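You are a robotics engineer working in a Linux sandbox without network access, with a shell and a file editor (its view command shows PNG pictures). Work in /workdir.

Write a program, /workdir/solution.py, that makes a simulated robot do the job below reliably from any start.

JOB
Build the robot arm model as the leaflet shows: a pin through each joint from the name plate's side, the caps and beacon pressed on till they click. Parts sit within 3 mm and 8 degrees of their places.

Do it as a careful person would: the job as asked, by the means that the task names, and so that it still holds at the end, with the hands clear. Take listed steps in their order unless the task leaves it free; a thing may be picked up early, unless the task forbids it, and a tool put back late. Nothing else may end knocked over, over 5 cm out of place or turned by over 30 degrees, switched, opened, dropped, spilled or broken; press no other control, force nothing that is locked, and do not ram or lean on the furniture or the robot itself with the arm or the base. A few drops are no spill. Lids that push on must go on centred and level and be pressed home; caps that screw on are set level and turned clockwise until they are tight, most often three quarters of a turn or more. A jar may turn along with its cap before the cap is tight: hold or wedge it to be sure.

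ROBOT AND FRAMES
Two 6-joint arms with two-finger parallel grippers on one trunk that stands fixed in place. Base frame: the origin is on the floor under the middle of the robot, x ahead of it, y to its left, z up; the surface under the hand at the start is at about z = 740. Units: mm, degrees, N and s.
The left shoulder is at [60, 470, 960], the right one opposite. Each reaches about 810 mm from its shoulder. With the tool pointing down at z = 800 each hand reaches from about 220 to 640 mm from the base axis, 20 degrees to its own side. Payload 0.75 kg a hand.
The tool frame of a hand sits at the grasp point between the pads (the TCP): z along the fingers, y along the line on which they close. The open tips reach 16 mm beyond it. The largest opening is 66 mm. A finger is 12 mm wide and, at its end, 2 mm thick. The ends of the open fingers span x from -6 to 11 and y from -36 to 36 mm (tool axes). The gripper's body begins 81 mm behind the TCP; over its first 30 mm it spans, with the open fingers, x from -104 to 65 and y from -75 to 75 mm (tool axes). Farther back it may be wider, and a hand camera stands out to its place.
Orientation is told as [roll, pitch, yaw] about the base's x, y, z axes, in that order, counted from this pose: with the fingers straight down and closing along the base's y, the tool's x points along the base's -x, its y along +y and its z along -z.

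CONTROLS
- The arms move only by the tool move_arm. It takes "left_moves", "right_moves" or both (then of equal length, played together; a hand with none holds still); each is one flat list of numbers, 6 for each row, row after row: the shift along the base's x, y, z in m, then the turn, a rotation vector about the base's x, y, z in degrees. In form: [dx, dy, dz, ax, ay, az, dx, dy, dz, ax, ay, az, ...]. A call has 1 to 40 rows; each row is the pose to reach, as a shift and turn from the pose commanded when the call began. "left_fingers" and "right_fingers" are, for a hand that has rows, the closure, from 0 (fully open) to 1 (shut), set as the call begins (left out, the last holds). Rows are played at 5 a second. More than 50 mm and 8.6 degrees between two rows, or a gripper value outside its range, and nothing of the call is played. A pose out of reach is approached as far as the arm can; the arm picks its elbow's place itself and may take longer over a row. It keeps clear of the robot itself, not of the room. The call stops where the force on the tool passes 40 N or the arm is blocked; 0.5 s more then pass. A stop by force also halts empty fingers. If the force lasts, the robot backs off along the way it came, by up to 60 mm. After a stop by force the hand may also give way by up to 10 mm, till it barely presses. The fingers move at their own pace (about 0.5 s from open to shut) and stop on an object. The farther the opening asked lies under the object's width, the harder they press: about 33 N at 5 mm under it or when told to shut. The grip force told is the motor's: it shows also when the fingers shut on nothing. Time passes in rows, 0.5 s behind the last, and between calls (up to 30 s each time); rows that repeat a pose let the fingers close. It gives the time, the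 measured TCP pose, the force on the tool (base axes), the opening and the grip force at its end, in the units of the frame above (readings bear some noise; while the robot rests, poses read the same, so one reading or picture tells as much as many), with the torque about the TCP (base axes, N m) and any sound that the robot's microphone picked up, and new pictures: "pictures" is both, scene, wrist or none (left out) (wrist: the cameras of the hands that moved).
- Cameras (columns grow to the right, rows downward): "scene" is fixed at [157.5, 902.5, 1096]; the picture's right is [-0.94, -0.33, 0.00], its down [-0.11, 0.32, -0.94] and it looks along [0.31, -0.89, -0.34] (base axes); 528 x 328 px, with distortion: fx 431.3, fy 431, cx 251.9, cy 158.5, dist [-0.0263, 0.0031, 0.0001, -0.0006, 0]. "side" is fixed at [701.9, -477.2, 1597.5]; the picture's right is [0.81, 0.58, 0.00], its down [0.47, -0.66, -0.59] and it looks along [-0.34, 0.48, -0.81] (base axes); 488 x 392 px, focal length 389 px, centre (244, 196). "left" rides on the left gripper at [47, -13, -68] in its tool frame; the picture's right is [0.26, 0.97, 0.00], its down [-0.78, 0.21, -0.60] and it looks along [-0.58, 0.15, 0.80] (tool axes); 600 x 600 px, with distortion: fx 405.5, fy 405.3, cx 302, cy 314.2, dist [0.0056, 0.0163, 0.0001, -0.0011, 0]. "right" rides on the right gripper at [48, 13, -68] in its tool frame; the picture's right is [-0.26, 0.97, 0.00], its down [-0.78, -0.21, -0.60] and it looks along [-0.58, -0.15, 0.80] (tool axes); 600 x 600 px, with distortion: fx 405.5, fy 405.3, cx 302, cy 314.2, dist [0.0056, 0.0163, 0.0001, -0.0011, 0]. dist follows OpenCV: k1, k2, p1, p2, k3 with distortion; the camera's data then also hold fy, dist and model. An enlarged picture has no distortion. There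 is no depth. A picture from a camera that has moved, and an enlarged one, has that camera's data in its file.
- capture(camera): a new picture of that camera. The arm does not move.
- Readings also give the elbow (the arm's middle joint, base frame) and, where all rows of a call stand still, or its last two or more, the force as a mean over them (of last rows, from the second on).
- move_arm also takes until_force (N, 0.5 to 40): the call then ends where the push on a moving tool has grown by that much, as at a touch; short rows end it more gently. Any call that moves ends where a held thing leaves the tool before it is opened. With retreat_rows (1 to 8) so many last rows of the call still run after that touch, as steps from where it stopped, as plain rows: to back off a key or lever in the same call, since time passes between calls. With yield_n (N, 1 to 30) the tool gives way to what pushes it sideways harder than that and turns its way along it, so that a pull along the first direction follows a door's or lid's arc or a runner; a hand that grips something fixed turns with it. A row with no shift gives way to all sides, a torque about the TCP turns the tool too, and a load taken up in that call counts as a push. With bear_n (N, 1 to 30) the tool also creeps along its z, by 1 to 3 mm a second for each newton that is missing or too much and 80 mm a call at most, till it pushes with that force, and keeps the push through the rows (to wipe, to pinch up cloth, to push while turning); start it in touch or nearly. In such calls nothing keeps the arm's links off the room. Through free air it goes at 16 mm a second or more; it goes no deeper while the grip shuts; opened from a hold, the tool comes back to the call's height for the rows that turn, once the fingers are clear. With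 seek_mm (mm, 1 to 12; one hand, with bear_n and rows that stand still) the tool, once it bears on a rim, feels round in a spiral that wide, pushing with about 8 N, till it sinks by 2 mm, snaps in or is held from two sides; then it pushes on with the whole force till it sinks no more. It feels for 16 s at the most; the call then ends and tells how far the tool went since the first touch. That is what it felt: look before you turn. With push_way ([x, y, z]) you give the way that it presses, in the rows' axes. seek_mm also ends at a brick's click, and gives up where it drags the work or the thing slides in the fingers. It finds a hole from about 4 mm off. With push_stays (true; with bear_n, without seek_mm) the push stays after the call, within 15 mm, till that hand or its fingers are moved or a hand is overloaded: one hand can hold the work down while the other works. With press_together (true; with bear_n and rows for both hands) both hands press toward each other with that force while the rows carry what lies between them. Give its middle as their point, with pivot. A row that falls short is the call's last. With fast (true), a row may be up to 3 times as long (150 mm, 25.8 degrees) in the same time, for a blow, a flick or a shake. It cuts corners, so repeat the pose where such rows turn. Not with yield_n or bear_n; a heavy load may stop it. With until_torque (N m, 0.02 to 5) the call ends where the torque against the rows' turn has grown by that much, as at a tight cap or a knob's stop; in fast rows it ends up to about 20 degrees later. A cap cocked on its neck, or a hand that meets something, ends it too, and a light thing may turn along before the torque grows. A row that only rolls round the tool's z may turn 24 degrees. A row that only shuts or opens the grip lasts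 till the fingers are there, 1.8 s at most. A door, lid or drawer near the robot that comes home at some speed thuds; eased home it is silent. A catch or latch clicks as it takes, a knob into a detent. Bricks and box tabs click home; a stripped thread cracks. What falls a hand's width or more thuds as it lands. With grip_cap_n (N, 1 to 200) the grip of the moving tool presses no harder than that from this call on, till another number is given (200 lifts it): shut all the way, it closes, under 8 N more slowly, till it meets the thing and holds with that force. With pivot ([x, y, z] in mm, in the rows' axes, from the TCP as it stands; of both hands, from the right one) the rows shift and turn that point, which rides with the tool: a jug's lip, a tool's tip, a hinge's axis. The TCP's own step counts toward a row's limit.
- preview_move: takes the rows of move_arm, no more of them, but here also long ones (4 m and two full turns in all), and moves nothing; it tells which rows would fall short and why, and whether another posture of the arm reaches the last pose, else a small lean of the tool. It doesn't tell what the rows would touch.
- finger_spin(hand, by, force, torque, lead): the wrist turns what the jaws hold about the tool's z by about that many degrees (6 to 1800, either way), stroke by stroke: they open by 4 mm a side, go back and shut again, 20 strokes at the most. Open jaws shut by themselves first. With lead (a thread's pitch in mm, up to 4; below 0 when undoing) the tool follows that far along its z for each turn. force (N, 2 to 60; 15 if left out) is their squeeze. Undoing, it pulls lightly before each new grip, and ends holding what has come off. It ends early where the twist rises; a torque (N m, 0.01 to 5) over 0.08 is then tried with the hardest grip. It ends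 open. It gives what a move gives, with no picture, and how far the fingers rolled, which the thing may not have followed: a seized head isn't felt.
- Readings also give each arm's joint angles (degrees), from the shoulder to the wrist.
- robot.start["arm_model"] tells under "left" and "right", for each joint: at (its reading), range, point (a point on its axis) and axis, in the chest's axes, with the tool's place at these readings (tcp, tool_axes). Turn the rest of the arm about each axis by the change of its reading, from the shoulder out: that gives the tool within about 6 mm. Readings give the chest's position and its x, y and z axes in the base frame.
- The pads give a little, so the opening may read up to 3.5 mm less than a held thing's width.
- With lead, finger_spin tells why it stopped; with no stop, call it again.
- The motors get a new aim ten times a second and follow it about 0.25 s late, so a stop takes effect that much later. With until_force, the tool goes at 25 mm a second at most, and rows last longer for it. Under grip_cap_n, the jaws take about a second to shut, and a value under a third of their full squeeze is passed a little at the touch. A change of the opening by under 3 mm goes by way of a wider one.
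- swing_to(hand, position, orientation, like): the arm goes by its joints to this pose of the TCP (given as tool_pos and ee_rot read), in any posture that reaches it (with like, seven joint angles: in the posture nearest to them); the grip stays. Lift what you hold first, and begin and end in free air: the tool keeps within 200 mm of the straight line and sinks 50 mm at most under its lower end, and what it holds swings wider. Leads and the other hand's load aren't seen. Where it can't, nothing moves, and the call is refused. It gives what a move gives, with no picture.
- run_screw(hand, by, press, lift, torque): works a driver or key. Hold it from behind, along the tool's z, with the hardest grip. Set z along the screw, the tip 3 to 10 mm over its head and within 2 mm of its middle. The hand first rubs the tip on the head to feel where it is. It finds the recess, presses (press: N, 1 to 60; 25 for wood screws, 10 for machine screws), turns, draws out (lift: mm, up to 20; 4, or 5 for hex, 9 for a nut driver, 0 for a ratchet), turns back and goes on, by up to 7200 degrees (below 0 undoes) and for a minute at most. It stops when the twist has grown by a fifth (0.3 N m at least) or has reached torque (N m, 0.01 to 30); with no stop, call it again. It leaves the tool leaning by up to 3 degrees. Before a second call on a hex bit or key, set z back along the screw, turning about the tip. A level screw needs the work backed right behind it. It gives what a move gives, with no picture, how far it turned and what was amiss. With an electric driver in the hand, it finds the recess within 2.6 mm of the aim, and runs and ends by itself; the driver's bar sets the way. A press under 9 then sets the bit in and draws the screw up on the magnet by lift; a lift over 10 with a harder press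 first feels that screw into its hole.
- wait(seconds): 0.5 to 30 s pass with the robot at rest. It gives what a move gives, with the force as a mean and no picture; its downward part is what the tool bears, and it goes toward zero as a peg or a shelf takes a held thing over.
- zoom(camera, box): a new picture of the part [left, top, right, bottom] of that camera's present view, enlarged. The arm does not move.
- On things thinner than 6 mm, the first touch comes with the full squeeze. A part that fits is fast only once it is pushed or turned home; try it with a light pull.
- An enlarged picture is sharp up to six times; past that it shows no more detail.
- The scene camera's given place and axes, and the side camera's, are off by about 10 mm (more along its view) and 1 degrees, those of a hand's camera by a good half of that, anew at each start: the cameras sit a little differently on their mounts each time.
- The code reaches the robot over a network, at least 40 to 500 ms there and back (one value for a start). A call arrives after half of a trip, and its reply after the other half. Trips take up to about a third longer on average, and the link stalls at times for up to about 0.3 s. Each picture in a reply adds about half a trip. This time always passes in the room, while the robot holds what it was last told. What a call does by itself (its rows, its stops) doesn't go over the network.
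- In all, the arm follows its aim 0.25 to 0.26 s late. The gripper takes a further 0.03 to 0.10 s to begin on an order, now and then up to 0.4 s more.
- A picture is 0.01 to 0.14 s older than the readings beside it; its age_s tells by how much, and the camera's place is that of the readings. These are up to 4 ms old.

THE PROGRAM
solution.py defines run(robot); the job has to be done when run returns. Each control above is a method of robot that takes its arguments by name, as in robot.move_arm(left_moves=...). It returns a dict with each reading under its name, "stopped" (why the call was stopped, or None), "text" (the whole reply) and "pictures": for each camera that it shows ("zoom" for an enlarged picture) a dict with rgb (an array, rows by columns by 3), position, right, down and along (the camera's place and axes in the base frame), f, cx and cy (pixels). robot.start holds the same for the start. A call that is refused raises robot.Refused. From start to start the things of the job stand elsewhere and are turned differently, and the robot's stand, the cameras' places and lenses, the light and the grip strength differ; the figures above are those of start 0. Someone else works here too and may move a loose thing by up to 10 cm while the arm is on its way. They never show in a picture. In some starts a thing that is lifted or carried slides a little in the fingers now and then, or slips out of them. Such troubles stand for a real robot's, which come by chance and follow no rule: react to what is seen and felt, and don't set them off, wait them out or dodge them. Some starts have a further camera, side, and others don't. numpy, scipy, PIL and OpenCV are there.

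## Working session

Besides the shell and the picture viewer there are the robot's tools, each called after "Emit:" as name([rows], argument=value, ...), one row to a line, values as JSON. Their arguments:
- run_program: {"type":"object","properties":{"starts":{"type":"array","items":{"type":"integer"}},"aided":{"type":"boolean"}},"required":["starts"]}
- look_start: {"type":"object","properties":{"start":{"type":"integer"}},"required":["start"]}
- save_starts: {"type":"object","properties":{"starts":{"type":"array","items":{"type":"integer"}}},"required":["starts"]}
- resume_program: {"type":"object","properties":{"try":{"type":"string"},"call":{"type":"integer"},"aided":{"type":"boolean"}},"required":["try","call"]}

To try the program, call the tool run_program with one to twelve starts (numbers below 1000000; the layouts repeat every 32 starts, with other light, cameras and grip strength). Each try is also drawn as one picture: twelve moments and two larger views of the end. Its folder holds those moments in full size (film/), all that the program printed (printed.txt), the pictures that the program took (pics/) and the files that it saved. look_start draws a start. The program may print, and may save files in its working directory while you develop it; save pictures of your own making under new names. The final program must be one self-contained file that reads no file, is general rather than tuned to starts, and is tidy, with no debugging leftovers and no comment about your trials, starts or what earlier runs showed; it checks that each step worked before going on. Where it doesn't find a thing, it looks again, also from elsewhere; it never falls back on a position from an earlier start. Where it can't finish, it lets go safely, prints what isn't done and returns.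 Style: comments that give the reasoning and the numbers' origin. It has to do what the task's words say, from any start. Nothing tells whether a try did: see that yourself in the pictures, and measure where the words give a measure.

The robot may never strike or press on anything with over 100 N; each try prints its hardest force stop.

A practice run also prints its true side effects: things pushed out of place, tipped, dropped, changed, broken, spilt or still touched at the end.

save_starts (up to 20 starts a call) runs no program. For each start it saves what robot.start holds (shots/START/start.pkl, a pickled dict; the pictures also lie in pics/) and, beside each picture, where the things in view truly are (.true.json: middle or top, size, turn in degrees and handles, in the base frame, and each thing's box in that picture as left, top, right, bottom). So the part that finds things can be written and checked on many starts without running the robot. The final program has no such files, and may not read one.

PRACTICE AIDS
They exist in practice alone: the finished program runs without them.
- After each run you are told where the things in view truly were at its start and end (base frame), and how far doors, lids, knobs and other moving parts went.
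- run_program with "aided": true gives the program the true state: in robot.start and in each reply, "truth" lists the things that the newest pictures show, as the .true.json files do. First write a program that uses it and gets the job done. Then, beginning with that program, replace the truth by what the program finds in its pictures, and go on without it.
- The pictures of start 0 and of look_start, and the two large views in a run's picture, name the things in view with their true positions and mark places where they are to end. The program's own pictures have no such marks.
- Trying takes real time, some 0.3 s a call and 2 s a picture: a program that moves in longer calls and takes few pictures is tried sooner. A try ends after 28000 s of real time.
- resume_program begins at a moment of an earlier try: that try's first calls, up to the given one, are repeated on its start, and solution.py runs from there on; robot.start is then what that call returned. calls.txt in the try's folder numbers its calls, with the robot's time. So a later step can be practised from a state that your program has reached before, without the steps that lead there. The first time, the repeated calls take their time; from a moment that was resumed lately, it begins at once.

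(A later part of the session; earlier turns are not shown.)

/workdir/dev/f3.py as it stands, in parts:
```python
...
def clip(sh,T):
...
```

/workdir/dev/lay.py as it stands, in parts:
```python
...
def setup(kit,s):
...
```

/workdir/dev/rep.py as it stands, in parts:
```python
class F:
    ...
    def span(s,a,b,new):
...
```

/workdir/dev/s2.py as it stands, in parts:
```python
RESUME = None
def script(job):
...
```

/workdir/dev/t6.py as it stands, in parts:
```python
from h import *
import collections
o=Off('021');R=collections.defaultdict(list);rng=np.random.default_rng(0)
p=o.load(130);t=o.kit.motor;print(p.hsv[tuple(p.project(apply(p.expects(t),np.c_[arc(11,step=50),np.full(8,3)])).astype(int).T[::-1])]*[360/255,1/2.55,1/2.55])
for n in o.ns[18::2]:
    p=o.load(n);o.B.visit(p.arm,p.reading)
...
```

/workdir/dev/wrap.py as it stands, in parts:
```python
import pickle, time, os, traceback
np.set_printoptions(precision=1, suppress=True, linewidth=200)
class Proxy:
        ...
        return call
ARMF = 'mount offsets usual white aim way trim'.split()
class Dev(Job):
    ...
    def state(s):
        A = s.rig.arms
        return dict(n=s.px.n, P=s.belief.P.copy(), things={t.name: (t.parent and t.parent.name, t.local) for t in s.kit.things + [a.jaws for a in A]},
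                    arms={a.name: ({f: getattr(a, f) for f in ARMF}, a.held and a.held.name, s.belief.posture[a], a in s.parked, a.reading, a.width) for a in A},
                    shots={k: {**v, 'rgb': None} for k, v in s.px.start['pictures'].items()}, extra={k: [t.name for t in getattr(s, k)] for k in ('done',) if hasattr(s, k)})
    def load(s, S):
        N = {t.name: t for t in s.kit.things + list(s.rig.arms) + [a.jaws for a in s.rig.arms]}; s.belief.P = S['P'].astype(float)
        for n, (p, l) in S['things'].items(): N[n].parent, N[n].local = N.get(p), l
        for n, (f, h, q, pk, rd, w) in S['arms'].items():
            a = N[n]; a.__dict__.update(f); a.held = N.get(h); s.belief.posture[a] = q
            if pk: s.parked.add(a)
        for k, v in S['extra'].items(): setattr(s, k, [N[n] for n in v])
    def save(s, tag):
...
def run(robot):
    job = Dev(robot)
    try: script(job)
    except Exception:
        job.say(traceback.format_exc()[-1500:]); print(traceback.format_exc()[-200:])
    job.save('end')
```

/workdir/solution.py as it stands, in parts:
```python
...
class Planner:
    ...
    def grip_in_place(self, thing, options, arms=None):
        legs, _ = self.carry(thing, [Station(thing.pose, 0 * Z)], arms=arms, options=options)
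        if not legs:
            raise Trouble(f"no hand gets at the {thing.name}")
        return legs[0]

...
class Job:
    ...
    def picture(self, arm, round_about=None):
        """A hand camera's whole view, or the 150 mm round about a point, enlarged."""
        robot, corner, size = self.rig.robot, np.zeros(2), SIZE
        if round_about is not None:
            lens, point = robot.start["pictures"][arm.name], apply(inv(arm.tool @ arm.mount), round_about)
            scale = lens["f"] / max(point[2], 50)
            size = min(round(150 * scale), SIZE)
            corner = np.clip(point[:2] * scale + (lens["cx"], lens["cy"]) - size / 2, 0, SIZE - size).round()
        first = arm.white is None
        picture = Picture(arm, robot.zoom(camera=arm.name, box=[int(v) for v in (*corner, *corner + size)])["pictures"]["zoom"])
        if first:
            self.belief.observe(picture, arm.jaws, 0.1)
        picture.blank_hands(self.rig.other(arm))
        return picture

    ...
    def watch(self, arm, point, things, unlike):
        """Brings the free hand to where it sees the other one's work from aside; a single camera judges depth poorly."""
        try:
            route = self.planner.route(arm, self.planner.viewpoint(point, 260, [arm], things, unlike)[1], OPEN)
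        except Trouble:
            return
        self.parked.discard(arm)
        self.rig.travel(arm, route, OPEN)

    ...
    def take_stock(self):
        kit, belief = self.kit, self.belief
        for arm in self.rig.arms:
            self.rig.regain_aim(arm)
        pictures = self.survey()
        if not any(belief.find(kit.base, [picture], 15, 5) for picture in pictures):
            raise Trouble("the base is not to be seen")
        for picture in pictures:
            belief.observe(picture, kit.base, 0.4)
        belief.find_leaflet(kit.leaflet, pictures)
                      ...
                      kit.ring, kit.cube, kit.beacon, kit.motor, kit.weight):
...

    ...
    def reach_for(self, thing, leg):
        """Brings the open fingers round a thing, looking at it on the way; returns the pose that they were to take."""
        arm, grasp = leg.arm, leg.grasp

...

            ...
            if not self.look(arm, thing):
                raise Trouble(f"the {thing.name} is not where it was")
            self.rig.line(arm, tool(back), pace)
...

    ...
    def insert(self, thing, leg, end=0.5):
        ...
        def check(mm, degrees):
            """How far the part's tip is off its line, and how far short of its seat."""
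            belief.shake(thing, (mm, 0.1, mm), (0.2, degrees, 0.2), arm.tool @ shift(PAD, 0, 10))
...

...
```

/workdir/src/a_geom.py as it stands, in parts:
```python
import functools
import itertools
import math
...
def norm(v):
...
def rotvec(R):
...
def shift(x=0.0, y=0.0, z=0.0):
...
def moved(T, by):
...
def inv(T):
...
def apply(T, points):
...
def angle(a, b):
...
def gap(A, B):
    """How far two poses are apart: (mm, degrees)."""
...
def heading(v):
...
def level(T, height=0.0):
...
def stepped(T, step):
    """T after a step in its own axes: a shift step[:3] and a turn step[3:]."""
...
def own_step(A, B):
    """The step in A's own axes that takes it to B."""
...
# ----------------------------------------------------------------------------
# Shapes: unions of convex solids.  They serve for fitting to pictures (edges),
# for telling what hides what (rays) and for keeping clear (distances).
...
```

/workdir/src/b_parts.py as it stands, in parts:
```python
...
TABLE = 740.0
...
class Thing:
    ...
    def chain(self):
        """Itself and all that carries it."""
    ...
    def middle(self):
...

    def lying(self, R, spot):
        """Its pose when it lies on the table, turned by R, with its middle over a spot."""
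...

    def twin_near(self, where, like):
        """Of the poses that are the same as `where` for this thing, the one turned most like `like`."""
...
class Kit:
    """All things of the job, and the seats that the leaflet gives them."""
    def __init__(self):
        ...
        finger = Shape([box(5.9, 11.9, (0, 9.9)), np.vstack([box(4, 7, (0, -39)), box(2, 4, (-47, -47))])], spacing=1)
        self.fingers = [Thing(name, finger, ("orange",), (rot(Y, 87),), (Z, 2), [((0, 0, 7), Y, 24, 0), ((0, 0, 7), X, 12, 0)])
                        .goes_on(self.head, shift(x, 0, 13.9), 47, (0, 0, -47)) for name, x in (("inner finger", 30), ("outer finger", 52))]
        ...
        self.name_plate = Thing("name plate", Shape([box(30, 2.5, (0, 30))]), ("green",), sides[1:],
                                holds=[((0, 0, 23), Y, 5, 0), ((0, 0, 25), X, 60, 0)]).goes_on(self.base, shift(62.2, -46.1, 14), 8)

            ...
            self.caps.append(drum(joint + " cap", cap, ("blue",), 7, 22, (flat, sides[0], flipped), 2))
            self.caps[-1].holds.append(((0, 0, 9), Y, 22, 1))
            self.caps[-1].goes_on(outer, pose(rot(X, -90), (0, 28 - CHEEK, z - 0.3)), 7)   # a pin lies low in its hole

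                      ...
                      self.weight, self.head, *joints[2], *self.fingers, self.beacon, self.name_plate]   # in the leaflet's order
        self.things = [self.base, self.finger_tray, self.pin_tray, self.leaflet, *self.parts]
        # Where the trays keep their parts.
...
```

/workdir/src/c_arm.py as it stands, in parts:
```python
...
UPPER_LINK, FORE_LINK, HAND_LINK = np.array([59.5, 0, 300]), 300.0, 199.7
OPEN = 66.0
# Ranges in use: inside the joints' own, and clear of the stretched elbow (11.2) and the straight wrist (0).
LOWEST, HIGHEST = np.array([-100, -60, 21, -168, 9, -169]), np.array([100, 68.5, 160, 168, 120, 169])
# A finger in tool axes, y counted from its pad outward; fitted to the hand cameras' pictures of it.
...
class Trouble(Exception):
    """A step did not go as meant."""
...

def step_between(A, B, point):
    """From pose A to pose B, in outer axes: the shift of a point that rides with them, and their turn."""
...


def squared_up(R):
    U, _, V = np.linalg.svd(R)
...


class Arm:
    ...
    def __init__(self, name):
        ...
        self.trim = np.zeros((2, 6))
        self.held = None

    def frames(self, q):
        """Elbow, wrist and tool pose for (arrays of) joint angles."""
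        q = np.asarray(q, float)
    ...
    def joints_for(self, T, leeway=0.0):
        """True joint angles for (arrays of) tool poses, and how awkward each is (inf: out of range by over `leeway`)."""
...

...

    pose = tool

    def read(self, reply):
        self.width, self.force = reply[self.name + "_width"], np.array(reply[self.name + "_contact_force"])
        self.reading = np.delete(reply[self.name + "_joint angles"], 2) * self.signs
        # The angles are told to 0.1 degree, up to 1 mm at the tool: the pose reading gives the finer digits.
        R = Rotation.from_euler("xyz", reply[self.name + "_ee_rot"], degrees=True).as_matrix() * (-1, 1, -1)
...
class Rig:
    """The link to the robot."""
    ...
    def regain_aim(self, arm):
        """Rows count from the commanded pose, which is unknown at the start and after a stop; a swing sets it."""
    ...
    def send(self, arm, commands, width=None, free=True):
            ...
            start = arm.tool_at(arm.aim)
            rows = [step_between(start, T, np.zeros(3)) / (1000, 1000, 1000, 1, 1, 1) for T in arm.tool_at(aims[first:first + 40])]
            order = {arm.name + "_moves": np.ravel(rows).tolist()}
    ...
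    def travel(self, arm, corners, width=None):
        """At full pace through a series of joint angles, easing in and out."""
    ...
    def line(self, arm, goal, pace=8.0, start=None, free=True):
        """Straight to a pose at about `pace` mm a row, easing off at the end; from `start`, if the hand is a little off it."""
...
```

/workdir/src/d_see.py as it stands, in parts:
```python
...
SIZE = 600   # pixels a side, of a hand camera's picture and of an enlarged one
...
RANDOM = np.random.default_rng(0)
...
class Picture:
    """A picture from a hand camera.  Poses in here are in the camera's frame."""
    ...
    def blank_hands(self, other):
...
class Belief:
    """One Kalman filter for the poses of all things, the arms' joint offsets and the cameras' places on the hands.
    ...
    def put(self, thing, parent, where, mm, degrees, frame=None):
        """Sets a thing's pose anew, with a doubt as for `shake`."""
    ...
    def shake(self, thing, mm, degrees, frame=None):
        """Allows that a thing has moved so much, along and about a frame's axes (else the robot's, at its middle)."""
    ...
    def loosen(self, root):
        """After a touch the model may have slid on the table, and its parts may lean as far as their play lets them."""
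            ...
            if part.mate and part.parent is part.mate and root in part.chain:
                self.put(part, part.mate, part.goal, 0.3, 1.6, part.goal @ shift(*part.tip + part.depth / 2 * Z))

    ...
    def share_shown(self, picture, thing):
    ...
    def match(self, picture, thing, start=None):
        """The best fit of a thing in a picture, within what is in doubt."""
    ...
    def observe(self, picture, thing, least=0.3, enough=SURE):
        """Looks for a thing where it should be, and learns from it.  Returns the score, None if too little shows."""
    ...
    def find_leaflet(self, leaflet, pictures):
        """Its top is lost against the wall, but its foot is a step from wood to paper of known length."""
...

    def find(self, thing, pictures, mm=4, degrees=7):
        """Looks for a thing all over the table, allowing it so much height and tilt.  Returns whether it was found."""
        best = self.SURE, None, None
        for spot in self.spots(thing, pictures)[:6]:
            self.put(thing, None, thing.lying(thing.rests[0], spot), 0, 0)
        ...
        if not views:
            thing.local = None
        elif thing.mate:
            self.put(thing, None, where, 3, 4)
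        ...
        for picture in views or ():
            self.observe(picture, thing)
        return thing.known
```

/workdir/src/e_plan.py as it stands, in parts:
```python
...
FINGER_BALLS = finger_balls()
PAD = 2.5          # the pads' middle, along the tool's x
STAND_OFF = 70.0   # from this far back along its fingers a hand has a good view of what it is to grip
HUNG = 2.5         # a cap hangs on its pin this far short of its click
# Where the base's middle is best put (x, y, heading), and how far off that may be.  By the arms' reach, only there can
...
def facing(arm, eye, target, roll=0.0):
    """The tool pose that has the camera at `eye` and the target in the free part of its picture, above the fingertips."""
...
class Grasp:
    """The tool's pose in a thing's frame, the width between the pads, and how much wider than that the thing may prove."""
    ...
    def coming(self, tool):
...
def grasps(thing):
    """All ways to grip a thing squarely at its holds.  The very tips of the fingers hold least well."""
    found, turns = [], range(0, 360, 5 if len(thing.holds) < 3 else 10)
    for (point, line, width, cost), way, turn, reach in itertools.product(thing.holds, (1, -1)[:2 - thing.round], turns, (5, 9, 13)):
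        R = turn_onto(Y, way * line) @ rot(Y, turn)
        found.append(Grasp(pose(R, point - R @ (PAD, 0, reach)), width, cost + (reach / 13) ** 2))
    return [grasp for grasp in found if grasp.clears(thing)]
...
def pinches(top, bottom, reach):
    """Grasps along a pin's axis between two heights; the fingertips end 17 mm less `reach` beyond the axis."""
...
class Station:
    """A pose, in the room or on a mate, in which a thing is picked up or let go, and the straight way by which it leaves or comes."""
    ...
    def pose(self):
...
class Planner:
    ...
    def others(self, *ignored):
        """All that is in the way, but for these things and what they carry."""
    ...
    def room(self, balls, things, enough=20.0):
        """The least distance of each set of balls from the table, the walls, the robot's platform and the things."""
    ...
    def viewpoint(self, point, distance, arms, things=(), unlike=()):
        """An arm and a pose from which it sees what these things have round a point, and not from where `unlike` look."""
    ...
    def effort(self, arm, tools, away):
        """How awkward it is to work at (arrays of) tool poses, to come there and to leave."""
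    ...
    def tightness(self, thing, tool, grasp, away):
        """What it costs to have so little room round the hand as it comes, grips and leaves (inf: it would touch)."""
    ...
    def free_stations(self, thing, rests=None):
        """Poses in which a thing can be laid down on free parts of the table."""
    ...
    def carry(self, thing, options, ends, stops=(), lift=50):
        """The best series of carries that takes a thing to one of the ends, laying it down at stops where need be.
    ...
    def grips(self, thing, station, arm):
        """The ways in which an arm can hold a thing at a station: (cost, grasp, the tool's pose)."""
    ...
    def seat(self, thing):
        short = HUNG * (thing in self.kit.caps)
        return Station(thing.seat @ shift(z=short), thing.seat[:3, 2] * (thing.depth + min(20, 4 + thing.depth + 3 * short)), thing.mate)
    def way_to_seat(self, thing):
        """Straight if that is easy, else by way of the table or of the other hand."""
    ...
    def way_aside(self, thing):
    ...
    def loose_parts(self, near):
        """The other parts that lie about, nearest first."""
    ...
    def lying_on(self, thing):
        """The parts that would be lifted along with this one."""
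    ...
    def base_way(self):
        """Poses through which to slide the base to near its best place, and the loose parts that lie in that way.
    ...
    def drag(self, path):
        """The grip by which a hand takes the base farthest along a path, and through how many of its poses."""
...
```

```bash
cd /workdir && cat > /tmp/f_job.py <<'E'
from e_plan import *


# ----------------------------------------------------------------------------
# The job.
# ----------------------------------------------------------------------------

# Views of the left hand (eye, target, roll) that cover its half of the table twice over; mirrored for the right.
SURVEY = [((280, 130, 1170), (380, 20, 740), 50), ((260, 130, 1160), (310, 80, 740), 60), ((250, 70, 1090), (400, -20, 740), 85),
          ((300, 120, 1170), (640, 0, 790), 50), ((420, 190, 1110), (420, 0, 740), -40), ((400, 260, 1160), (450, 260, 740), -60),
          ((440, 300, 1140), (600, 330, 740), 15), ((330, 230, 1170), (430, 220, 740), 40), ((280, 350, 1170), (330, 350, 740), 30)]
CAPPED = 47.0   # from a pin's head to the top of its cap, once that has clicked


class Job:
    def __init__(self, robot):
        self.rig, self.kit = Rig(robot), Kit()
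        self.belief, self.planner = Belief(self.kit, self.rig.arms), Planner(self.kit, self.rig.arms)
        self.parked = set()
        self.ways_out = {}      # for a hand in a tight place: the pose to which it backs out, and its opening if it is empty
        self.doubtful = set()   # things that may not be where they are taken to be
        self.unclicked = {*self.kit.caps, self.kit.beacon}
        self.base_placed = False

    def say(self, *words):#DEV
        pass#DEV

    # Getting about

    def back_out(self, arm):
        if arm in self.ways_out:
            goal, opening = self.ways_out.pop(arm)
            if not arm.held and arm.width < opening - 3:
                self.rig.grip(arm, opening)
            self.rig.line(arm, goal, 9)

    def park(self, arm):
        self.back_out(arm)
        if arm not in self.parked:
            aside = pose(np.diag([-1.0, 1, -1]), (280, 450 * arm.side, 1080))
            self.rig.travel(arm, self.planner.route(arm, aside, arm.width))
            self.parked.add(arm)

    def go(self, arm, goal, width=None, alone=True):
        """Takes a hand to a pose; if `alone`, the other one first gets out of its way."""
        if alone:
            self.park(self.rig.other(arm))
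        self.back_out(arm)
        route = self.planner.route(arm, goal, max(arm.width, width or 0))
        self.parked.discard(arm)
        self.rig.travel(arm, route, width)

    # Looking

    def picture(self, arm, round_about=None):
        """A hand camera's whole view, or the 150 mm round about a point, enlarged."""
        robot, corner, size = self.rig.robot, np.zeros(2), SIZE
        if round_about is not None:
            lens, point = robot.start["pictures"][arm.name], apply(inv(arm.tool @ arm.mount), round_about)
            scale = lens["f"] / max(point[2], 50)
            size = min(round(150 * scale), SIZE)
            corner = np.clip(point[:2] * scale + (lens["cx"], lens["cy"]) - size / 2, 0, SIZE - size).round()
        first = arm.white is None
        picture = Picture(arm, robot.zoom(camera=arm.name, box=[int(v) for v in (*corner, *corner + size)])["pictures"]["zoom"])
        if first:
            self.belief.observe(picture, arm.jaws, 0.1)
        picture.blank_hands(self.rig.other(arm))
        return picture

    def study(self, picture, *wanted):
        """Learns from all that a picture shows, the largest things first.  Returns those of the wanted that were seen."""
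        belief, scores = self.belief, {}
        for thing in sorted(self.planner.others(self.kit.leaflet), key=lambda t: -t.shape.radius):
            if thing in wanted:
                scores[thing] = belief.observe(picture, thing, 0.12, belief.LIKELY)
            elif norm(thing.middle - picture.pose[:3, 3]) < 0.8 * picture.f:
                scores[thing] = belief.observe(picture, thing)
                if not thing.parent and scores[thing] is not None and scores[thing] < 0.15 and belief.share_shown(picture, thing) > 0.8:
                    self.doubtful.add(thing)
        self.last = picture, scores#DEV
        return {thing for thing in wanted if (scores[thing] or 0) > belief.LIKELY}

    def look(self, arm, *wanted, point=None):
        """Whether the wanted things are seen: by a hand's own camera, or by the other's if that watches a point."""
        seen, helper = self.study(self.picture(arm), *wanted), self.rig.other(arm)
        if point is not None and helper not in self.parked:
            seen |= self.study(self.picture(helper, point), *wanted)
        return len(seen) == len(wanted)

    def watch(self, arm, point, *things):
        """Brings the free hand to where it sees the other one's work from aside; a single camera judges depth poorly."""
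        other = self.rig.other(arm)
        with contextlib.suppress(Trouble):
            self.go(arm, self.planner.viewpoint(point, 260, [arm], things, [(other.tool @ other.mount)[:3, 3]])[1], OPEN, alone=False)

    def views(self, point, distance, count, *things):
        """Pictures of a place from different sides."""
        eyes = []
        for _ in range(count):
            arm, tool = self.planner.viewpoint(point, distance, self.rig.arms, things, eyes)
            self.go(arm, tool, OPEN)
            eyes.append((tool @ arm.mount)[:3, 3])
            yield self.picture(arm)

    def survey(self, astray=0.0):
        pictures = []
        for arm in self.rig.arms:
            mirror = np.array([1, arm.side, 1])
            for eye, target, roll in SURVEY:
                with contextlib.suppress(Trouble):
                    eye = eye + astray * RANDOM.uniform((-0.5, -0.5, -1), (1, 1, 0))
                    self.go(arm, facing(arm, eye * mirror, target * mirror, roll * arm.side), OPEN)
                    pictures.append(self.picture(arm))
        return pictures

    def take_stock(self):
        """Finds all things; the base comes first, since it calibrates both arms against each other."""
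        kit, belief = self.kit, self.belief
        for arm in self.rig.arms:
            self.rig.regain_aim(arm)
        for astray in (0, 40, 60):
            pictures = self.survey(astray)
            if any(belief.find(kit.base, [picture], 15, 5) for picture in pictures):
                break
        else:
            raise Trouble("the base is not to be seen")
        for picture in pictures:
            belief.observe(picture, kit.base, 0.4)
        belief.find_leaflet(kit.leaflet, pictures)
        for thing in (kit.finger_tray, kit.pin_tray, *kit.cradles, kit.shoulder, kit.forearm, kit.upper_arm, kit.head,
                      kit.ring, kit.cube, kit.beacon, kit.motor, kit.weight):
            if thing in kit.cradles:
                tray, cradle = kit.cradles[thing]
                if not tray.known:
                    self.locate(tray)
                belief.put(thing, tray, tray.pose @ cradle, 1, 2)
            else:
                belief.find_anyhow(thing, pictures)
                self.say("found", thing.name, round(100 * belief.score), thing.known and (thing.middle.round(), thing.pose[2, :3].round(2)))#DEV
            for picture in pictures if thing.known else ():
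                belief.observe(picture, thing, 0.4)

    def locate(self, thing):
        """Finds a thing again: where it was, round about there, and at last all over the table."""
        belief, pictures = self.belief, []
        self.doubtful.discard(thing)
        self.say("locate", thing.name)#DEV
        if thing.known:
            belief.shake(thing, (5, 5, 1), (1, 1, 5))
            with contextlib.suppress(Trouble):
                for picture in self.views(thing.middle, 230 + thing.shape.radius, 2):
                    pictures.append(picture)
                    self.study(picture)
            if len(pictures) == 2 and all((belief.observe(picture, thing) or 0) > belief.SURE for picture in pictures):
                return
        if not (pictures and belief.find_anyhow(thing, pictures)) and not belief.find_anyhow(thing, pictures + self.survey(40)):
            raise Trouble(f"the {thing.name} is not to be found")
        self.say("found", thing.name, round(100 * belief.score), thing.middle.round(), thing.pose[2, :3].round(2))#DEV
        self.doubtful.discard(thing)

    def sits(self, part):
        """Whether a part is in its seat, with a margin on what the job allows.  A pin has yet to be pushed home with its cap."""
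        off = own_step(part.twin_near(part.goal, part.pose), part.pose)
        self.say("sits", part.name, off)#DEV
        short = 5 if part in self.unclicked else 14 if self.kit.cap_of.get(part) in self.unclicked else 2.2
        return norm(off[:2]) < 2.5 and -3 < off[2] < short and norm(off[3:]) < (12 if part in self.unclicked else 6.5)

    def unseat(self, part):
        """Takes it that a part, and all that it carries, is loose somewhere."""
        for thing, where in [(t, t.pose) for t in self.kit.parts if part in t.chain]:
            self.belief.put(thing, None, where, 2, 3)
            self.doubtful.add(thing)
            if thing in (*self.kit.caps, self.kit.beacon):
                self.unclicked.add(thing)

    def inspect(self):
        """Looks the model over from several sides; a part that is missing or out of its seat has to be fitted again."""
        base, belief = self.kit.base, self.belief
        scores = {part: [] for part in self.kit.parts if base in part.chain}
        if not scores:
            return
        belief.loosen(base)
        for part in scores:
            belief.shake(part, (0.5, 0.5, 2), 1, part.goal)
        for picture in self.views(apply(base.pose, (30, 0, 90)), 260, 4, *scores):
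            self.study(picture, base)
            for part, seen in scores.items():
                seen += [belief.match(picture, part).score] if belief.share_shown(picture, part) > 0.3 else []
        for part, seen in scores.items():
            if base in part.chain and (max(seen, default=1) < 0.28 or not self.sits(part)):
                self.say("UNSEAT", part.name, seen)#DEV
                self.unseat(part)

    # Handling

    def reach_for(self, thing, leg, alone=True):
        """Brings the open fingers round a thing, looking at it on the way; returns the pose that they were to take."""
        arm, grasp, root = leg.arm, leg.grasp, thing.chain[-1]

        def tool(back):
            return thing.twin_near(thing.pose, leg.first @ inv(grasp.tool)) @ grasp.tool @ shift(z=-back)

        self.go(arm, tool(STAND_OFF), grasp.opening, alone)
        self.ways_out[arm] = tool(STAND_OFF), grasp.opening
        for back, pace in ((26, 12), (0, 6)):
            self.belief.shake(thing if root in self.rig.arms else root, (1.5, 1.5, 0.3), (0.5, 0.5, 2))
            if not self.look(arm, thing):
                self.doubtful |= {thing, root} - {*self.rig.arms}
                raise Trouble(f"the {thing.name} is not where it was")
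            if back and gap(arm.tool, tool(STAND_OFF))[0] > 6:
                self.rig.line(arm, tool(STAND_OFF))
            self.rig.line(arm, tool(back), pace)
        for _ in range(2):
            if gap(arm.tool, tool(0))[0] > 1.3:
                self.rig.line(arm, tool(0))
        self.ways_out[arm] = tool(STAND_OFF), grasp.opening
        return tool(0)

    def grip(self, thing, leg, alone=True):
        meant = self.reach_for(thing, leg, alone)
        self.rig.grip(leg.arm, 0)
        self.say("grip", thing.name, own_step(leg.arm.tool, meant), leg.arm.width)#DEV
        if not -4 < leg.arm.width - leg.grasp.width < 2.5 + leg.grasp.slack:
            self.doubtful.add(thing)
            raise Trouble(f"the fingers shut to {leg.arm.width:.0f} mm on the {thing.name}")
        return meant

    def take_hold(self, thing, leg):
        """Picks a thing up, or takes it from the other hand."""
        arm, other = leg.arm, self.rig.other(leg.arm)
        meant = self.grip(thing, leg, alone=not other.held)
        squared = stepped(arm.tool, own_step(arm.tool, meant) * (1, 0, 1, 0, 1, 0))   # the pads centre and square what they grip
        self.belief.put(thing, arm, squared @ inv(meant) @ thing.pose, 0.3 + leg.grasp.slack / 4, 0.7 + leg.grasp.slack, arm.pads)
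        arm.held, self.planner.opening = thing, self.planner.opening | {arm: leg.grasp.opening}
        if other.held:
            other.held = None
            self.let_go(other)
            self.ways_out.pop(arm)
        else:
            self.ways_out[arm] = moved(arm.tool, 50 * Z), leg.grasp.opening
            self.back_out(arm)

    def let_go(self, arm):
        """The fingers first open just enough to free the thing, so that it cannot spring away if it is under strain."""
        if arm.held:
            self.belief.put(arm.held, None, arm.held.pose, 2, 3)
        opening, arm.held = self.planner.opening[arm], None
        self.ways_out[arm] = arm.tool @ shift(z=-STAND_OFF), opening
        self.rig.grip(arm, arm.width + 3.5 if arm.width + 7 < opening else opening)
        self.back_out(arm)

    def see_in_hand(self, arm, mm, degrees, *more, point=None):
        """Measures how a thing is held, allowing that it has slid so far in the fingers, or if need be much farther."""
        for mm, degrees in ((mm, degrees), (6, 15)):
            self.belief.shake(arm.held, (mm, mm / 8, mm), (degrees / 8, degrees, degrees / 8), arm.pads)
            if self.look(arm, arm.held, *more, point=point):
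                return
        raise Trouble(f"the {arm.held.name}{' or its place' * len(more)} is not to be seen")

    def lay_down(self, leg):
        arm, thing = leg.arm, leg.arm.held

        def tool(above):
            return moved(thing.twin_near(leg.station.pose, leg.last @ thing.local) @ inv(thing.local), above * Z)

        self.go(arm, tool(50))
        with contextlib.suppress(Trouble):
            self.see_in_hand(arm, 2, 5)
        self.ways_out[arm] = tool(50), 0
        self.rig.line(arm, tool(0.3), 6, free=False)
        self.let_go(arm)
        if not self.look(arm, thing):
            self.doubtful.add(thing)

    def put_aside(self, arm):
        """Lays down what a hand holds, however it holds it."""
        thing, planner = arm.held, self.planner
        with contextlib.suppress(Trouble):
            self.see_in_hand(arm, 2, 5)
        for rests in (None, [thing.pose[:3, :3]]):
            for leg in planner.carry(thing, [Grasp(inv(thing.local), arm.width)], planner.free_stations(thing, rests))[0]:
                return self.lay_down(leg)
        raise Trouble(f"there is no place to lay down the {thing.name}")

    def move_aside(self, thing):
        """Moves a loose part to a free place; where that cannot be done yet, a part that hinders it."""
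        for part in self.planner.lying_on(thing) or [thing, *self.planner.loose_parts(thing)[:2]]:
            for leg in self.planner.way_aside(part):
                self.say("aside", part.name, leg.arm.name, leg.grasp.slack)#DEV
                self.take_hold(part, leg)
                return self.put_aside(leg.arm)
        self.doubtful.add(thing)
        raise Trouble(f"no hand gets at the {thing.name}")

    def place_base(self):
        """Slides the base, which is too heavy to lift, to where both hands can work on it."""
        base, planner = self.kit.base, self.planner
        path, blockers = planner.base_way()
        planner.base_path = path[2::3]
        self.say("base way", apply(path[-1], base.shape.middle)[:2], heading(path[-1][:, 0]), [b.name for b in blockers])#DEV
        if blockers:
            return self.move_aside(blockers[0])
        while max(np.divide(gap(base.pose, path[-1]), (8, 4))) > 1 and not self.base_placed:
            handle, leg, count = planner.drag(path)
            arm = leg.arm
            self.grip(handle, leg)
            hold = inv(base.pose) @ arm.tool
            for k, goal in enumerate(path[:count], 1):
                if k in (20, 40, count) or max(np.divide(gap(base.pose, goal), (40, 20))) > 1:
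                    grip = level(inv(base.pose) @ arm.tool @ inv(hold)) @ hold
                    try:
                        self.rig.line(arm, goal @ grip, 8, free=False)
                    finally:
                        self.ways_out[arm] = arm.tool @ shift(z=-STAND_OFF), leg.grasp.opening
                        self.belief.put(base, None, level(arm.tool @ inv(grip), TABLE), (2, 2, 0.3), (0.3, 0.3, 6), handle.pose)
                    if not self.look(arm, base):
                        raise Trouble("the base has not followed the hand")
                    self.say("drag", k, own_step(goal, base.pose), arm.force, arm.width)#DEV
            self.back_out(arm)
            self.belief.put(base, None, level(base.pose, TABLE), (2, 2, 0.1), (0.05, 0.05, 2))
            self.look(arm, base)
            self.base_placed, path = count == len(path), path[min(count, len(path) - 1):]
        self.base_placed, planner.base_path = True, []
        self.locate(base)

    # Fitting

    def poke(self, thing, arms, beyond):
        """Sets the fingertips against a round part in its seat and pushes it home; the hand stays there."""
        leg = self.planner.poke(thing, arms)
        arm = leg.arm

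        def tool(short):
            return thing.twin_near(thing.goal, leg.first @ inv(leg.grasp.tool)) @ shift(z=short) @ leg.grasp.tool

        start = tool(self.short(thing)) @ shift(z=-STAND_OFF)
        self.go(arm, start, leg.grasp.opening, alone=len(arms) > 1)
        self.ways_out[arm] = start, 0
        self.look(arm, thing, thing.mate)
        self.rig.line(arm, tool(self.short(thing) + 6))
        self.look(arm, thing, thing.mate)
        self.say("poke", thing.name, self.short(thing), angle(leg.first[:3, 2], -Z))#DEV
        self.rig.line(arm, tool(-beyond), 2, free=False)
        self.belief.loosen(self.kit.base)

    def short(self, part):
        return (inv(part.goal) @ part.pose)[2, 3]

    def insert(self, leg):
        """Lines a held part up with its seat by eye, and feeds it in by steps, watching whether it goes."""
        arm, part, kit, rig = leg.arm, leg.arm.held, self.kit, self.rig
        gate, hover = apply(part.goal, part.tip + part.depth * Z), norm(leg.station.away)
        end = 1.5 if part in kit.pins + kit.caps else 0.5

        def tool(short):
            return moved(part.twin_near(part.goal, leg.last @ part.local) @ inv(part.local), part.goal[:3, 2] * short)

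        def measure(mm, degrees):
            """How far the part's tip is off its line, and how far short of its seat."""
            self.see_in_hand(arm, mm, degrees, part.mate, point=gate)
            x, y, z = apply(inv(part.goal) @ part.twin_near(part.pose, part.goal), part.tip) - part.tip
            self.say("at", np.array([x, y, z]), own_step(part.goal, part.twin_near(part.pose, part.goal))[3:], arm.force)#DEV
            return math.hypot(x, y), z

        def feed():
            for _ in range(4):
                rig.line(arm, tool(part.depth + 5), 6)
                if measure(0.3, 0.7)[0] < 1.3:
                    break
            seated, axis = tool(0), part.goal[:3, 2]
            for before, short in itertools.pairwise([part.depth + 5, *np.arange(part.depth - 6, end + 5, -13), end]):
                rig.line(arm, moved(seated, axis * short), 3, moved(seated, axis * before), free=False)
                self.belief.loosen(kit.base)
                aside, left = measure(0.8, 2)
                if aside > 3.5 or left > short + 3:
                    self.say("STUCK", short)#DEV
                    return False
            return True

        clicks = rig.clicks
        self.go(arm, tool(hover))
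        self.watch(rig.other(arm), gate, part, part.mate)
        measure(2, 5)
        if part in kit.caps:   # the pin slides at a touch, so the other hand has to back it
            self.poke(kit.pins[kit.caps.index(part)], [rig.other(arm)], 0.5)
            measure(0.3, 0.7)
        for _ in range(3):
            self.ways_out[arm] = tool(hover), 0
            if feed():
                break
            self.back_out(arm)
            self.belief.loosen(kit.base)
            measure(2, 5)
        else:
            raise Trouble(f"the {part.name} does not go into its seat")
        # The arm is a spring of about 1.3 N/mm behind some 9 N of friction: pressing is aiming beyond the seat.
        seated, axis = tool(0), part.goal[:3, 2]
        for before, beyond in itertools.pairwise((0, 4, 9, 15) if part is kit.beacon else ()):
            if rig.clicks == clicks:
                rig.line(arm, moved(seated, -axis * beyond), 2, moved(seated, -axis * before), free=False)
                self.say("press", beyond, arm.force, rig.clicks - clicks)#DEV
        self.let_go(arm)
        self.back_out(rig.other(arm))
        self.belief.put(part, part.mate, part.twin_near(part.pose, part.goal), 0, 0)
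        self.belief.loosen(kit.base)
        self.belief.shake(part, (1, 1, 3), 2, part.goal)
        if not (self.look(arm, part, point=gate) and self.sits(part)):
            raise Trouble(f"the {part.name} does not sit right")
        if rig.clicks > clicks:
            self.unclicked.discard(part)

    def press_on(self, part):
        """A cap is squeezed on against its pin's head, which puts no load on the model; the beacon is pushed down."""
        rig, clicks = self.rig, self.rig.clicks
        if part is self.kit.beacon:
            self.poke(part, rig.arms, 16)
            home = False
        else:
            pin = self.kit.pins[self.kit.caps.index(part)]
            bottom = apply(inv(pin.pose) @ part.pose, part.shape.high)[2]
            legs, _ = self.planner.carry(pin, pinches(pin.shape.high[2], bottom), [Station(pin.pose, 0 * Z)], lift=0)
            if not legs:
                raise Trouble(f"no hand gets at the {part.name}")
            self.reach_for(pin, legs[0])
            rig.grip(legs[0].arm, 0)
            home = CAPPED - 4 < legs[0].arm.width < CAPPED - 0.9   # the pads give by some 1.4 mm
            self.say("pinched", legs[0].arm.width)#DEV
        self.say("pressed", part.name, rig.clicks - clicks)#DEV
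        if home or rig.clicks > clicks:
            self.unclicked.discard(part)
        for arm in list(self.ways_out):
            self.back_out(arm)
            self.belief.loosen(self.kit.base)
            self.look(arm, part)
        if part in self.unclicked:
            raise Trouble(f"the {part.name} has not clicked")

    def advance(self, part):
        """Takes the next step toward having a part fitted."""
        planner = self.planner
        if part.parent is part.mate:
            return self.press_on(part)
        if not part.known:
            return self.locate(part)
        legs = [] if planner.lying_on(part) else planner.way_to_seat(part)
        self.say("plan", part.name, legs and planner.cost, [(l.arm.name, l.grasp.width, round(angle(l.first[:3, 2], -Z)), round(angle(l.last[:3, 2], -Z))) for l in legs])#DEV
        if legs:
            self.take_hold(part, legs[0])
            if not legs[0].station:
                self.go(legs[0].arm, legs[0].last)
                self.see_in_hand(legs.pop(0).arm, 2, 5)
                self.take_hold(part, legs[0])
            (self.insert if legs[0].station.mate else self.lay_down)(legs[0])
        elif any(planner.grips(part, planner.seat(part), arm) for arm in self.rig.arms):
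            self.move_aside(part)
        else:
            self.base_placed = False

    def regroup(self):
        """After a setback: gets both hands out and empty, and finds out how things stand."""
        for arm in self.rig.arms:
            if arm.held and arm.width < 1:
                thing, arm.held = arm.held, None
                self.belief.put(thing, None, thing.lying(thing.rests[0], thing.middle), 0.1, 0.1)
                self.doubtful.add(thing)
            self.back_out(arm)
        for arm in self.rig.arms:
            if arm.held:
                self.put_aside(arm)

    @property
    def undone(self):
        return [part for part in self.kit.parts if part.parent is not part.mate or part in self.unclicked]

    def build(self):
        steps, shaken, inspected = collections.Counter(), False, False
        while self.undone or not inspected:
            part = (self.undone or [self.kit.base])[0]
            steps[part] += 1
            if steps[part] > 24:
                raise Trouble(f"it gets no further with the {part.name}")
            self.step(part, shaken)#DEV
            try:
                if shaken:
                    self.regroup()
                    self.locate(self.kit.base)
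                    self.inspect()
                    shaken = False
                elif self.doubtful:
                    self.locate(min(self.doubtful, key=self.kit.things.index))
                elif not self.base_placed:
                    self.place_base()
                elif self.undone:
                    inspected = False
                    self.advance(part)
                else:
                    self.inspect()
                    inspected = True
            except Trouble as trouble:
                self.say("TROUBLE", trouble)#DEV
                shaken = True

    def stand_clear(self):
        for step in (self.regroup, *(functools.partial(self.park, arm) for arm in self.rig.arms * 2)):
            with contextlib.suppress(Trouble):
                step()


def run(robot):
    job = Job(robot)
    try:
        job.take_stock()
        job.build()
    except Trouble as trouble:
        print(f"Stopped: {trouble}.")
    job.stand_clear()
    print("Not fitted: " + ", ".join(part.name for part in job.undone) if job.undone else "The model is built.")
E
sleep 200; sort -n /tmp/p10.txt
```

```text
0 upparm:l>r6 grihea:ll10 14s
grasps 4.903354583
1 upparm:l>r6 17s
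2 upparm:l>r7 13s
3 upparm:inf upparm:l>r6 shopin:rr12 for:ll6 elbpin:rr12 42s
4 cub:lr6 sho:ll6 upparm:l>r6 cou:inf!! 19s
5 OFFgrihea1 upparm:r>l7 17s
6 upparm:inf!! elbpin:r9 wripin:rr12 39s
7 sho:ll6 upparm:inf upparm:l>r5 wricap:r6 33s
8 upparm:l>r6 shopin:rr12 for:ll9 elbpin:rr12 grihea:ll8 wripin:rr12 34s
9 upparm:l>r6 15s
10 sho:inf sho:rr4 upparm:l>r6 for:ll7 18s
11 upparm:l>r6 13s
12 upparm:l>r5 for:l>r5 bea:l10 38s
13 upparm:l>r6 14s
14 sho:inf upparm:l>r6 for:l8 grihea:ll8 15s
15 upparm:l>r6 for:inf for:l>r6 12s
16 sho:ll6 upparm:l>r6 for:ll7 OFFgrihea1 15s
17 OFFfor0 upparm:l>r6 15s
18 upparm:l>r8 13s
19 cub:inf sho:rr3 upparm:l>r5 grihea:inf 19s
20 sho:l7 upparm:inf upparm:l>r6 shopin:rr12 elbpin:rr12 wripin:rr12 31s
21 sho:inf upparm:inf!! 14s
22 sho:rr11 mot:r6 upparm:l>r5 for:l>r5 wripin:rr12 innfin:inf 32s
23 sho:ll5 upparm:l>r6 12s
24 upparm:inf!! 28s
25 upparm:l>r6 for:rr4 grihea:l8 wripin:rr12 19s
26 cub:inf!! sho:inf upparm:l>r6 18s
27 sho:ll6 upparm:l>r6 grihea:l>r5 15s
28 upparm:l>r5 grihea:inf!! innfin:inf outfin:inf 48s
29 sho:ll4 upparm:inf!! 28s
```

```bash
cd /workdir/dev; python - <<'E'
import pickle
S=pickle.load(open('/workdir/shots/0/start.pkl','rb'));print(S['arm_model']['left']['range'])
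E
python p11.py "20:elbow pin" 26:cube 4:counterweight | cut -c1-420; cat > /tmp/q.py <<'E'
from p10 import *
setup(kit,20);t=kit.pins[1];G=grasps(t);a=arms[1]
for g in G[::3]:
    T=min(t.pose@t.twins@g.tool,key=lambda T:T[2,2]);l=90-angle(g.tool[:3,2],-Z)
    if 5<l<40: print(round(l),g.tool[2,0]>0,a.joints_for(T)[0].round(),pl.effort(a,T,50*Z).round(1),pl.tightness(t,T,g,50*Z),pl.room(g.coming(T),[]).round())
E
PYTHONPATH=. python /tmp/q.py
```

```text
[[-175.0, 175.0], [-104.0, 70.0], [0.0, 0.0], [2.0, 178.0], [-175.0, 175.0], [-105.0, 126.0], [-175.0, 175.0]]
20 elbow pin [ 383. -312.  757.] 216
  pick clear 89 | left 0 0 [] | right 1499 35 [(22, -10, 0, -3), (22, -10, 0, -2), (22, -10, 0, -1), (22, -10, 0, 0), (22, -10, 0, 1), (22, -10, 0, 2), (22, -10, 0, 3), (22, -9, 0, 3), (22, -9, 0, 4), (22, -9, 0, 5), (22, -8, 0, 6), (22, -7, 0, 7)]
  seat clear 143 | left 1866 13 [(22, -9, 0, -5), (22, -9, 0, -4), (22, -9, 0, -3), (22, -8, 0, -6), (22, -7, 0, -7), (22, -6, 0, -8), (22, -5, 0, -9), (22, -4, 0, -9), (22, -3, 0, -10), (22, -3, 0, -9), (22, -2, 0, -10)] | right 1481 13 [(22, -9, 0, -5), (22, -9, 0, -4), (22, -9, 0, -3), (22, -8, 0, -6), (22, -7, 0, -7), (22, -6, 0, -8), (22, -5, 0, -9), (22, -4, 0, -9), (22, -3, 0, -10), (22, -3, 0, -9), (22, -2, 0
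26 cube [599.  30. 751.] 432
  pick clear 242 | left 0 0 [] | right 0 0 []
  seat clear 258 | left 314 42 [(22, -7, 0, -7), (22, -6, 0, -8), (22, -5, 0, -9), (22, -4, 0, -9), (22, -3, 0, -10), (22, -3, 0, -9), (22, 3, 0, -10), (22, 3, 0, -9), (22, 4, 0, -9), (22, 5, 0, -9), (22, 6, 0, -8), (22, 7, 0, -7)] | right 602 74 [(22, -9, 0, -5), (22, -8, 0, -6), (22, -7, 0, -7), (22, -6, 0, -8), (22, -5, 0, -9), (22, -4, 0, -9), (22, -3, 0, -10), (22, -3, 0, -9), (22, -2, 0, -10), (22, -1, 0, -10),
4 counterweight [ 739. -249.  747.] 216
  pick clear 0 | left 0 0 [] | right 96 0 []
  seat clear 721 | left 1808 82 [(20, -10, 0, -3), (20, -10, 0, -2), (20, -10, 0, -1), (20, -10, 0, 0), (20, -10, 0, 1), (20, -9, 0, -5), (20, -9, 0, -4), (20, -9, 0, -3), (20, -8, 0, -6), (20, -7, 0, -7), (20, -6, 0, -8), (20, -5, 0, -9)] | right 963 22 [(20, -8, 0, -6), (20, -7, 0, -7), (20, -6, 0, -8), (20, -5, 0, -9), (20, -4, 0, -9), (20, -3, 0, -9), (20, 3, 0, -9), (20, 4, 0, -9), (20, 5, 0, -9), (20, 6, 0, -8)Traceback (most recent call last):
  File "/tmp/q.py", line 1, in <module>
    from p10 import *
  File "/workdir/dev/p10.py", line 1, in <module>
    from lay import *
  File "/workdir/dev/lay.py", line 1, in <module>
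    from h import *
  File "/workdir/dev/h.py", line 4, in <module>
    globals().update(vars(importlib.import_module(sorted(glob.glob('/workdir/src/*.py'))[-1].split('/')[-1][:-3])))
                          ~~~~~~~~~~~~~~~~~~~~~~~^^^^^^^^^^^^^^^^^^^^^^^^^^^^^^^^^^^^^^^^^^^^^^^^^^^^^^^^^^^^^^^^
    return _bootstrap._gcd_import(name[level:], package, level)
           ~~~~~~~~~~~~~~~~~~~~~~^^^^^^^^^^^^^^^^^^^^^^^^^^^^^^
  File "/workdir/src/f_job.py", line 1, in <module>
    from e_plan import *
  File "/workdir/src/e_plan.py", line 1, in <module>
    from d_see import *
  File "/workdir/src/d_see.py", line 1, in <module>
    from c_arm import *
  File "/workdir/src/c_arm.py", line 1, in <module>
    from b_parts import *
  File "/workdir/src/b_parts.py", line 1, in <module>
    from a_geom import *
  File "/workdir/src/a_geom.py", line 5, in <module>
    import cv2
ModuleNotFoundError: No module named 'cv2'
```

```bash
cd /workdir/dev; cp /tmp/q.py q.py; python q.py
```

```text
10 False [ 26.  20. 132.   1.  18. 178.] inf inf [ 5. 17. 20. 20.]
15 False [ 26.  19. 135.   2.  11. 177.] inf inf [ 5. 16. 20. 20.]
20 False [ 26.  19. 139.  11.   3. 168.] inf inf [ 5. 16. 20. 20.]
25 False [ 26.  19. 142. 174.   6.   5.] inf inf [ 5. 16. 20. 20.]
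30 False [ 26.  20. 145. 177.  15.   2.] inf inf [ 5. 15.  9.  8.]
35 False [ 25.  21. 148. 178.  24.   1.] inf inf [ 5.  8. -2.  0.]
35 True [  25.   21.  147.  178.   23. -179.] inf inf [ 3. 13. 20. 20.]
30 True [  26.   19.  145.  177.   14. -178.] inf inf [ 3. 13. 20. 20.]
25 True [  26.   19.  141.  173.    5. -174.] inf inf [ 3. 14. 20. 20.]
20 True [ 26.  19. 138.   8.   3.  -9.] inf inf [ 3. 14. 20. 20.]
15 True [ 26.  19. 134.   2.  12.  -3.] 2.2 inf [ 3. 15. 20. 20.]
10 True [ 26.  20. 131.   1.  19.  -2.] 0.6 inf [ 3. 15. 20. 20.]
5 True [ 26.  22. 127.   0.  27.  -1.] 0.1 inf [ 4. 16. 20. 20.]
```

```bash
cd /workdir && cp /tmp/f_job.py src/f_job.py && cat > /tmp/e.py <<'E'
import sys; sys.path.insert(0,'/workdir/dev')
from rep import *
with F('src/a_geom.py') as r:
    r('import functools\n','import collections\nimport contextlib\nimport functools\n')
with F('src/b_parts.py') as r:
    r('''[((0, 0, 7), Y, 24, 0), ((0, 0, 7), X, 12, 0)])''','''holds)''')
    r('''        self.fingers = [''','''        holds = [((x, 0, 7), Y, 24, abs(x)) for x in (-3, 0, 3)] + [((0, 0, 7), X, 12, 0), ((0, 0, -16), X, 8, 1), ((0, 0, -17), Y, 14, 1)]
        self.fingers = [''')
    r('''((0, 0, 25), X, 60, 0)])''','''*(((0, y, 25), X, 60, abs(y)) for y in (-6.5, 0, 6.5))])''')
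    r('''        self.things = [self.base,''','''        self.cap_of, self.pin_of = dict(joints), dict(zip(self.caps, self.pins))
        self.things = [self.base,''')
    r('''            self.caps[-1].holds.append(((0, 0, 9), Y, 22, 1))
''','''            self.caps[-1].holds.append(((0, 0, 9), Y, 22, 1))
''')
with F('src/c_arm.py') as r:
    r('''        self.held = None
''','''        self.held = None
        self.opening = OPEN          # how far the fingers have room to open where they are
        self.way_out = None          # the pose to which the hand backs out of a tight place
''')
    r('''    pose = tool
''','''    pose = tool

    @property
    def pads(self):
        return self.tool @ shift(PAD, 0, 10)
''')
    r('''OPEN = 66.0
''','''OPEN = 66.0
PAD = 2.5   # the pads' middle, along the tool's x
''')
    r.span('def step_between','def squared_up','')
    r('''[step_between(start, T, np.zeros(3)) / (1000, 1000, 1000, 1, 1, 1) for T in''','''[np.r_[(T - start)[:3, 3] / 1000, rotvec(T @ inv(start))] for T in''')
with F('src/d_see.py') as r:
    r('''                self.put(part, part.mate, part.goal, 0.3, 1.6, part.goal @ shift(*part.tip + part.depth / 2 * Z))''',
      '''                sideways = abs(part.seat[2, 2]) < 0.5   # nothing draws a pin or a cap home
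                self.put(part, part.mate, part.goal @ shift(z=max(part.short, 0) * sideways), (0.3, 0.3, 1.5 if sideways else 0.3), 1.6,
                         part.goal @ shift(*part.tip + part.depth / 2 * Z))''')
    r('''        best = self.SURE, None, None
''','''        best, before = (self.SURE, None, None), (thing.parent, thing.local)
''')
    r('''            thing.local = None
        elif thing.mate:''','''            thing.parent, thing.local = before
        elif thing.mate:''')
    r('''            self.observe(picture, thing)
        return thing.known''','''            self.observe(picture, thing)
        return best[0] if views else 0.0

    def find_anyhow(self, thing, pictures):
        """A part that does not lie plainly on the table may lie on another."""
        score = self.find(thing, pictures)
        return thing.mate and score < 0.62 and self.find(thing, pictures, 12, 16, max(score + 0.04, self.SURE)) or score''')
    r('''mm=4, degrees=7):
        """Looks for a thing all over the table, allowing it so much height and tilt.  Returns whether it was found."""
        best, before = (self.SURE,''','''mm=4, degrees=7, enough=SURE):
        """Looks for a thing all over the table, allowing it so much height and tilt.  Returns its score, 0 if it is not found."""
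        best, before = (enough,''')
with F('src/b_parts.py') as r:
    r('''    def lying(self''','''    @property
    def short(self):
        """How far it is from its seat, along its way there."""
        return (inv(self.goal) @ self.pose)[2, 3]

    def lying(self''')
with F('src/e_plan.py') as r:
    r('''PAD = 2.5          # the pads' middle, along the tool's x
''','')
    r('''short = HUNG * (thing in self.kit.caps)''','''short = HUNG * (thing in self.kit.pins + self.kit.caps)''')
    r('''# a cap hangs on its pin this far short of its click''','''# pins and caps are let go this far short of their seats, and squeezed home together''')
    r('''turns, (5, 9, 13)):''','''turns, (5, 9, 13, 15)):''')
    r('''cost + (reach / 13) ** 2))''','''cost + (reach / 13) ** 4))''')
    r('''5 if len(thing.holds) < 3 else 10''','''5 if len(thing.shape.solids) == 1 or thing.round else 10''')
s=open('/workdir/src/f_job.py').read()
import re
with F('src/f_job.py') as r:
    r('''        self.ways_out = {}      # for a hand in a tight place: the pose to which it backs out, and its opening if it is empty
''','')
    r('''        if arm in self.ways_out:
            goal, opening = self.ways_out.pop(arm)
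            if not arm.held and arm.width < opening - 3:
                self.rig.grip(arm, opening)
''','''        goal, arm.way_out = arm.way_out, None
        if goal is not None:
            if not arm.held and arm.width < arm.opening - 3:
                self.rig.grip(arm, arm.opening)
''')
    r('''        self.ways_out[arm] = tool(STAND_OFF), grasp.opening
        for back''','''        arm.way_out, arm.opening = tool(STAND_OFF), grasp.opening
        for back''')
    r('''        self.ways_out[arm] = tool(STAND_OFF), grasp.opening
        return''','''        arm.way_out = tool(STAND_OFF)
        return''')
    r('''arm.held, self.planner.opening = thing, self.planner.opening | {arm: leg.grasp.opening}''','''arm.held, arm.way_out = thing, None''')
    r('''            self.ways_out.pop(arm)
''','')
    r('''            self.ways_out[arm] = moved(arm.tool, 50 * Z), leg.grasp.opening
            self.back_out(arm)
''','''            self.rig.line(arm, moved(arm.tool, 50 * Z))
''')
    r('''        opening, arm.held = self.planner.opening[arm], None
        self.ways_out[arm] = arm.tool @ shift(z=-STAND_OFF), opening
        self.rig.grip(arm, arm.width + 3.5 if arm.width + 7 < opening else opening)
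''','''        arm.held, arm.way_out = None, arm.tool @ shift(z=-STAND_OFF)
        self.rig.grip(arm, arm.width + 3.5 if arm.width + 7 < arm.opening else arm.opening)
''')
    r('''self.ways_out[arm] = tool(50), 0''','''arm.way_out = tool(50)''')
    r('''self.ways_out[arm] = arm.tool @ shift(z=-STAND_OFF), leg.grasp.opening''','''arm.way_out = arm.tool @ shift(z=-STAND_OFF)''')
    r('''self.ways_out[arm] = start, 0''','''arm.way_out, arm.opening = start, leg.grasp.opening''')
    r('''self.ways_out[arm] = tool(hover), 0''','''arm.way_out = tool(hover)''')
    r('''for arm in list(self.ways_out):''','''for arm in [arm for arm in rig.arms if arm.way_out is not None]:''')
    r.span('    def short(self','    def insert','')
    r.t=r.t.replace('self.short(thing)','thing.short')
    r('kit.pins[kit.caps.index(part)], [','kit.pin_of[part], [')
    r('self.kit.pins[self.kit.caps.index(part)]','self.kit.pin_of[part]')
    r('''                belief.find_anyhow(thing, pictures)
                self.say("found", thing.name, round(100 * belief.score),''','''                score = (#DEV
                belief.find_anyhow(thing, pictures)
                )#DEV
                self.say("found", thing.name, round(100 * score),''')
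    r('''thing.name, round(100 * belief.score), thing.middle''','''thing.name, thing.middle''')
    r('''        pass#DEV
''','''        pass#DEV
    step = say#DEV
''')
with F('dev/wrap.py') as r:
    r("'mount offsets usual white aim way trim'","'mount offsets usual white aim way trim opening way_out'")
    r('''extra={k: [t.name for t in getattr(s, k)] for k in ('done',) if hasattr(s, k)})''','''extra={k: [t.name for t in getattr(s, k)] for k in ('doubtful', 'unclicked')}, placed=s.base_placed, path=s.planner.base_path, rng=RANDOM.bit_generator.state)''')
    r('''setattr(s, k, [N[n] for n in v])''','''setattr(s, k, {N[n] for n in v})
        s.base_placed, s.planner.base_path, RANDOM.bit_generator.state = S['placed'], S['path'], S['rng']
    def step(s, part, shaken):
        s.save(part.name + ' shaken' * shaken); s.shakes = getattr(s, 'shakes', 0) + shaken
        if s.shakes > MAXSHAKE or s.px.n > MAXCALL or os.path.exists('/workdir/STOP'): raise RuntimeError('dev stop')''')
    r.span('    def look(s','        s.say(','''    def study(s, p, *wanted):
        r = Job.study(s, p, *wanted); p, sc = s.last; arm = p.arm
''')
    r('''np.set_printoptions''','''MAXSHAKE, MAXCALL = 3, 1600
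np.set_printoptions''')
    r('''print(traceback.format_exc()[-200:])''','''print(traceback.format_exc()[-80:])''')
E
python /tmp/e.py; cat > dev/s1.py <<'E'
RESUME = None
def script(job):
    if not RESUME: job.take_stock()
    job.build(); job.stand_clear(); job.say('DONE')
E
sed -i 's/^RESUME = None/RESUME = None; MAXSHAKE = 0/' dev/s1.py; python dev/build.py dev/wrap.py dev/s1.py; python -m pyflakes solution.py 2>&1 | head
```

```text
2173 lines
python3.13: No module named pyflakes
```

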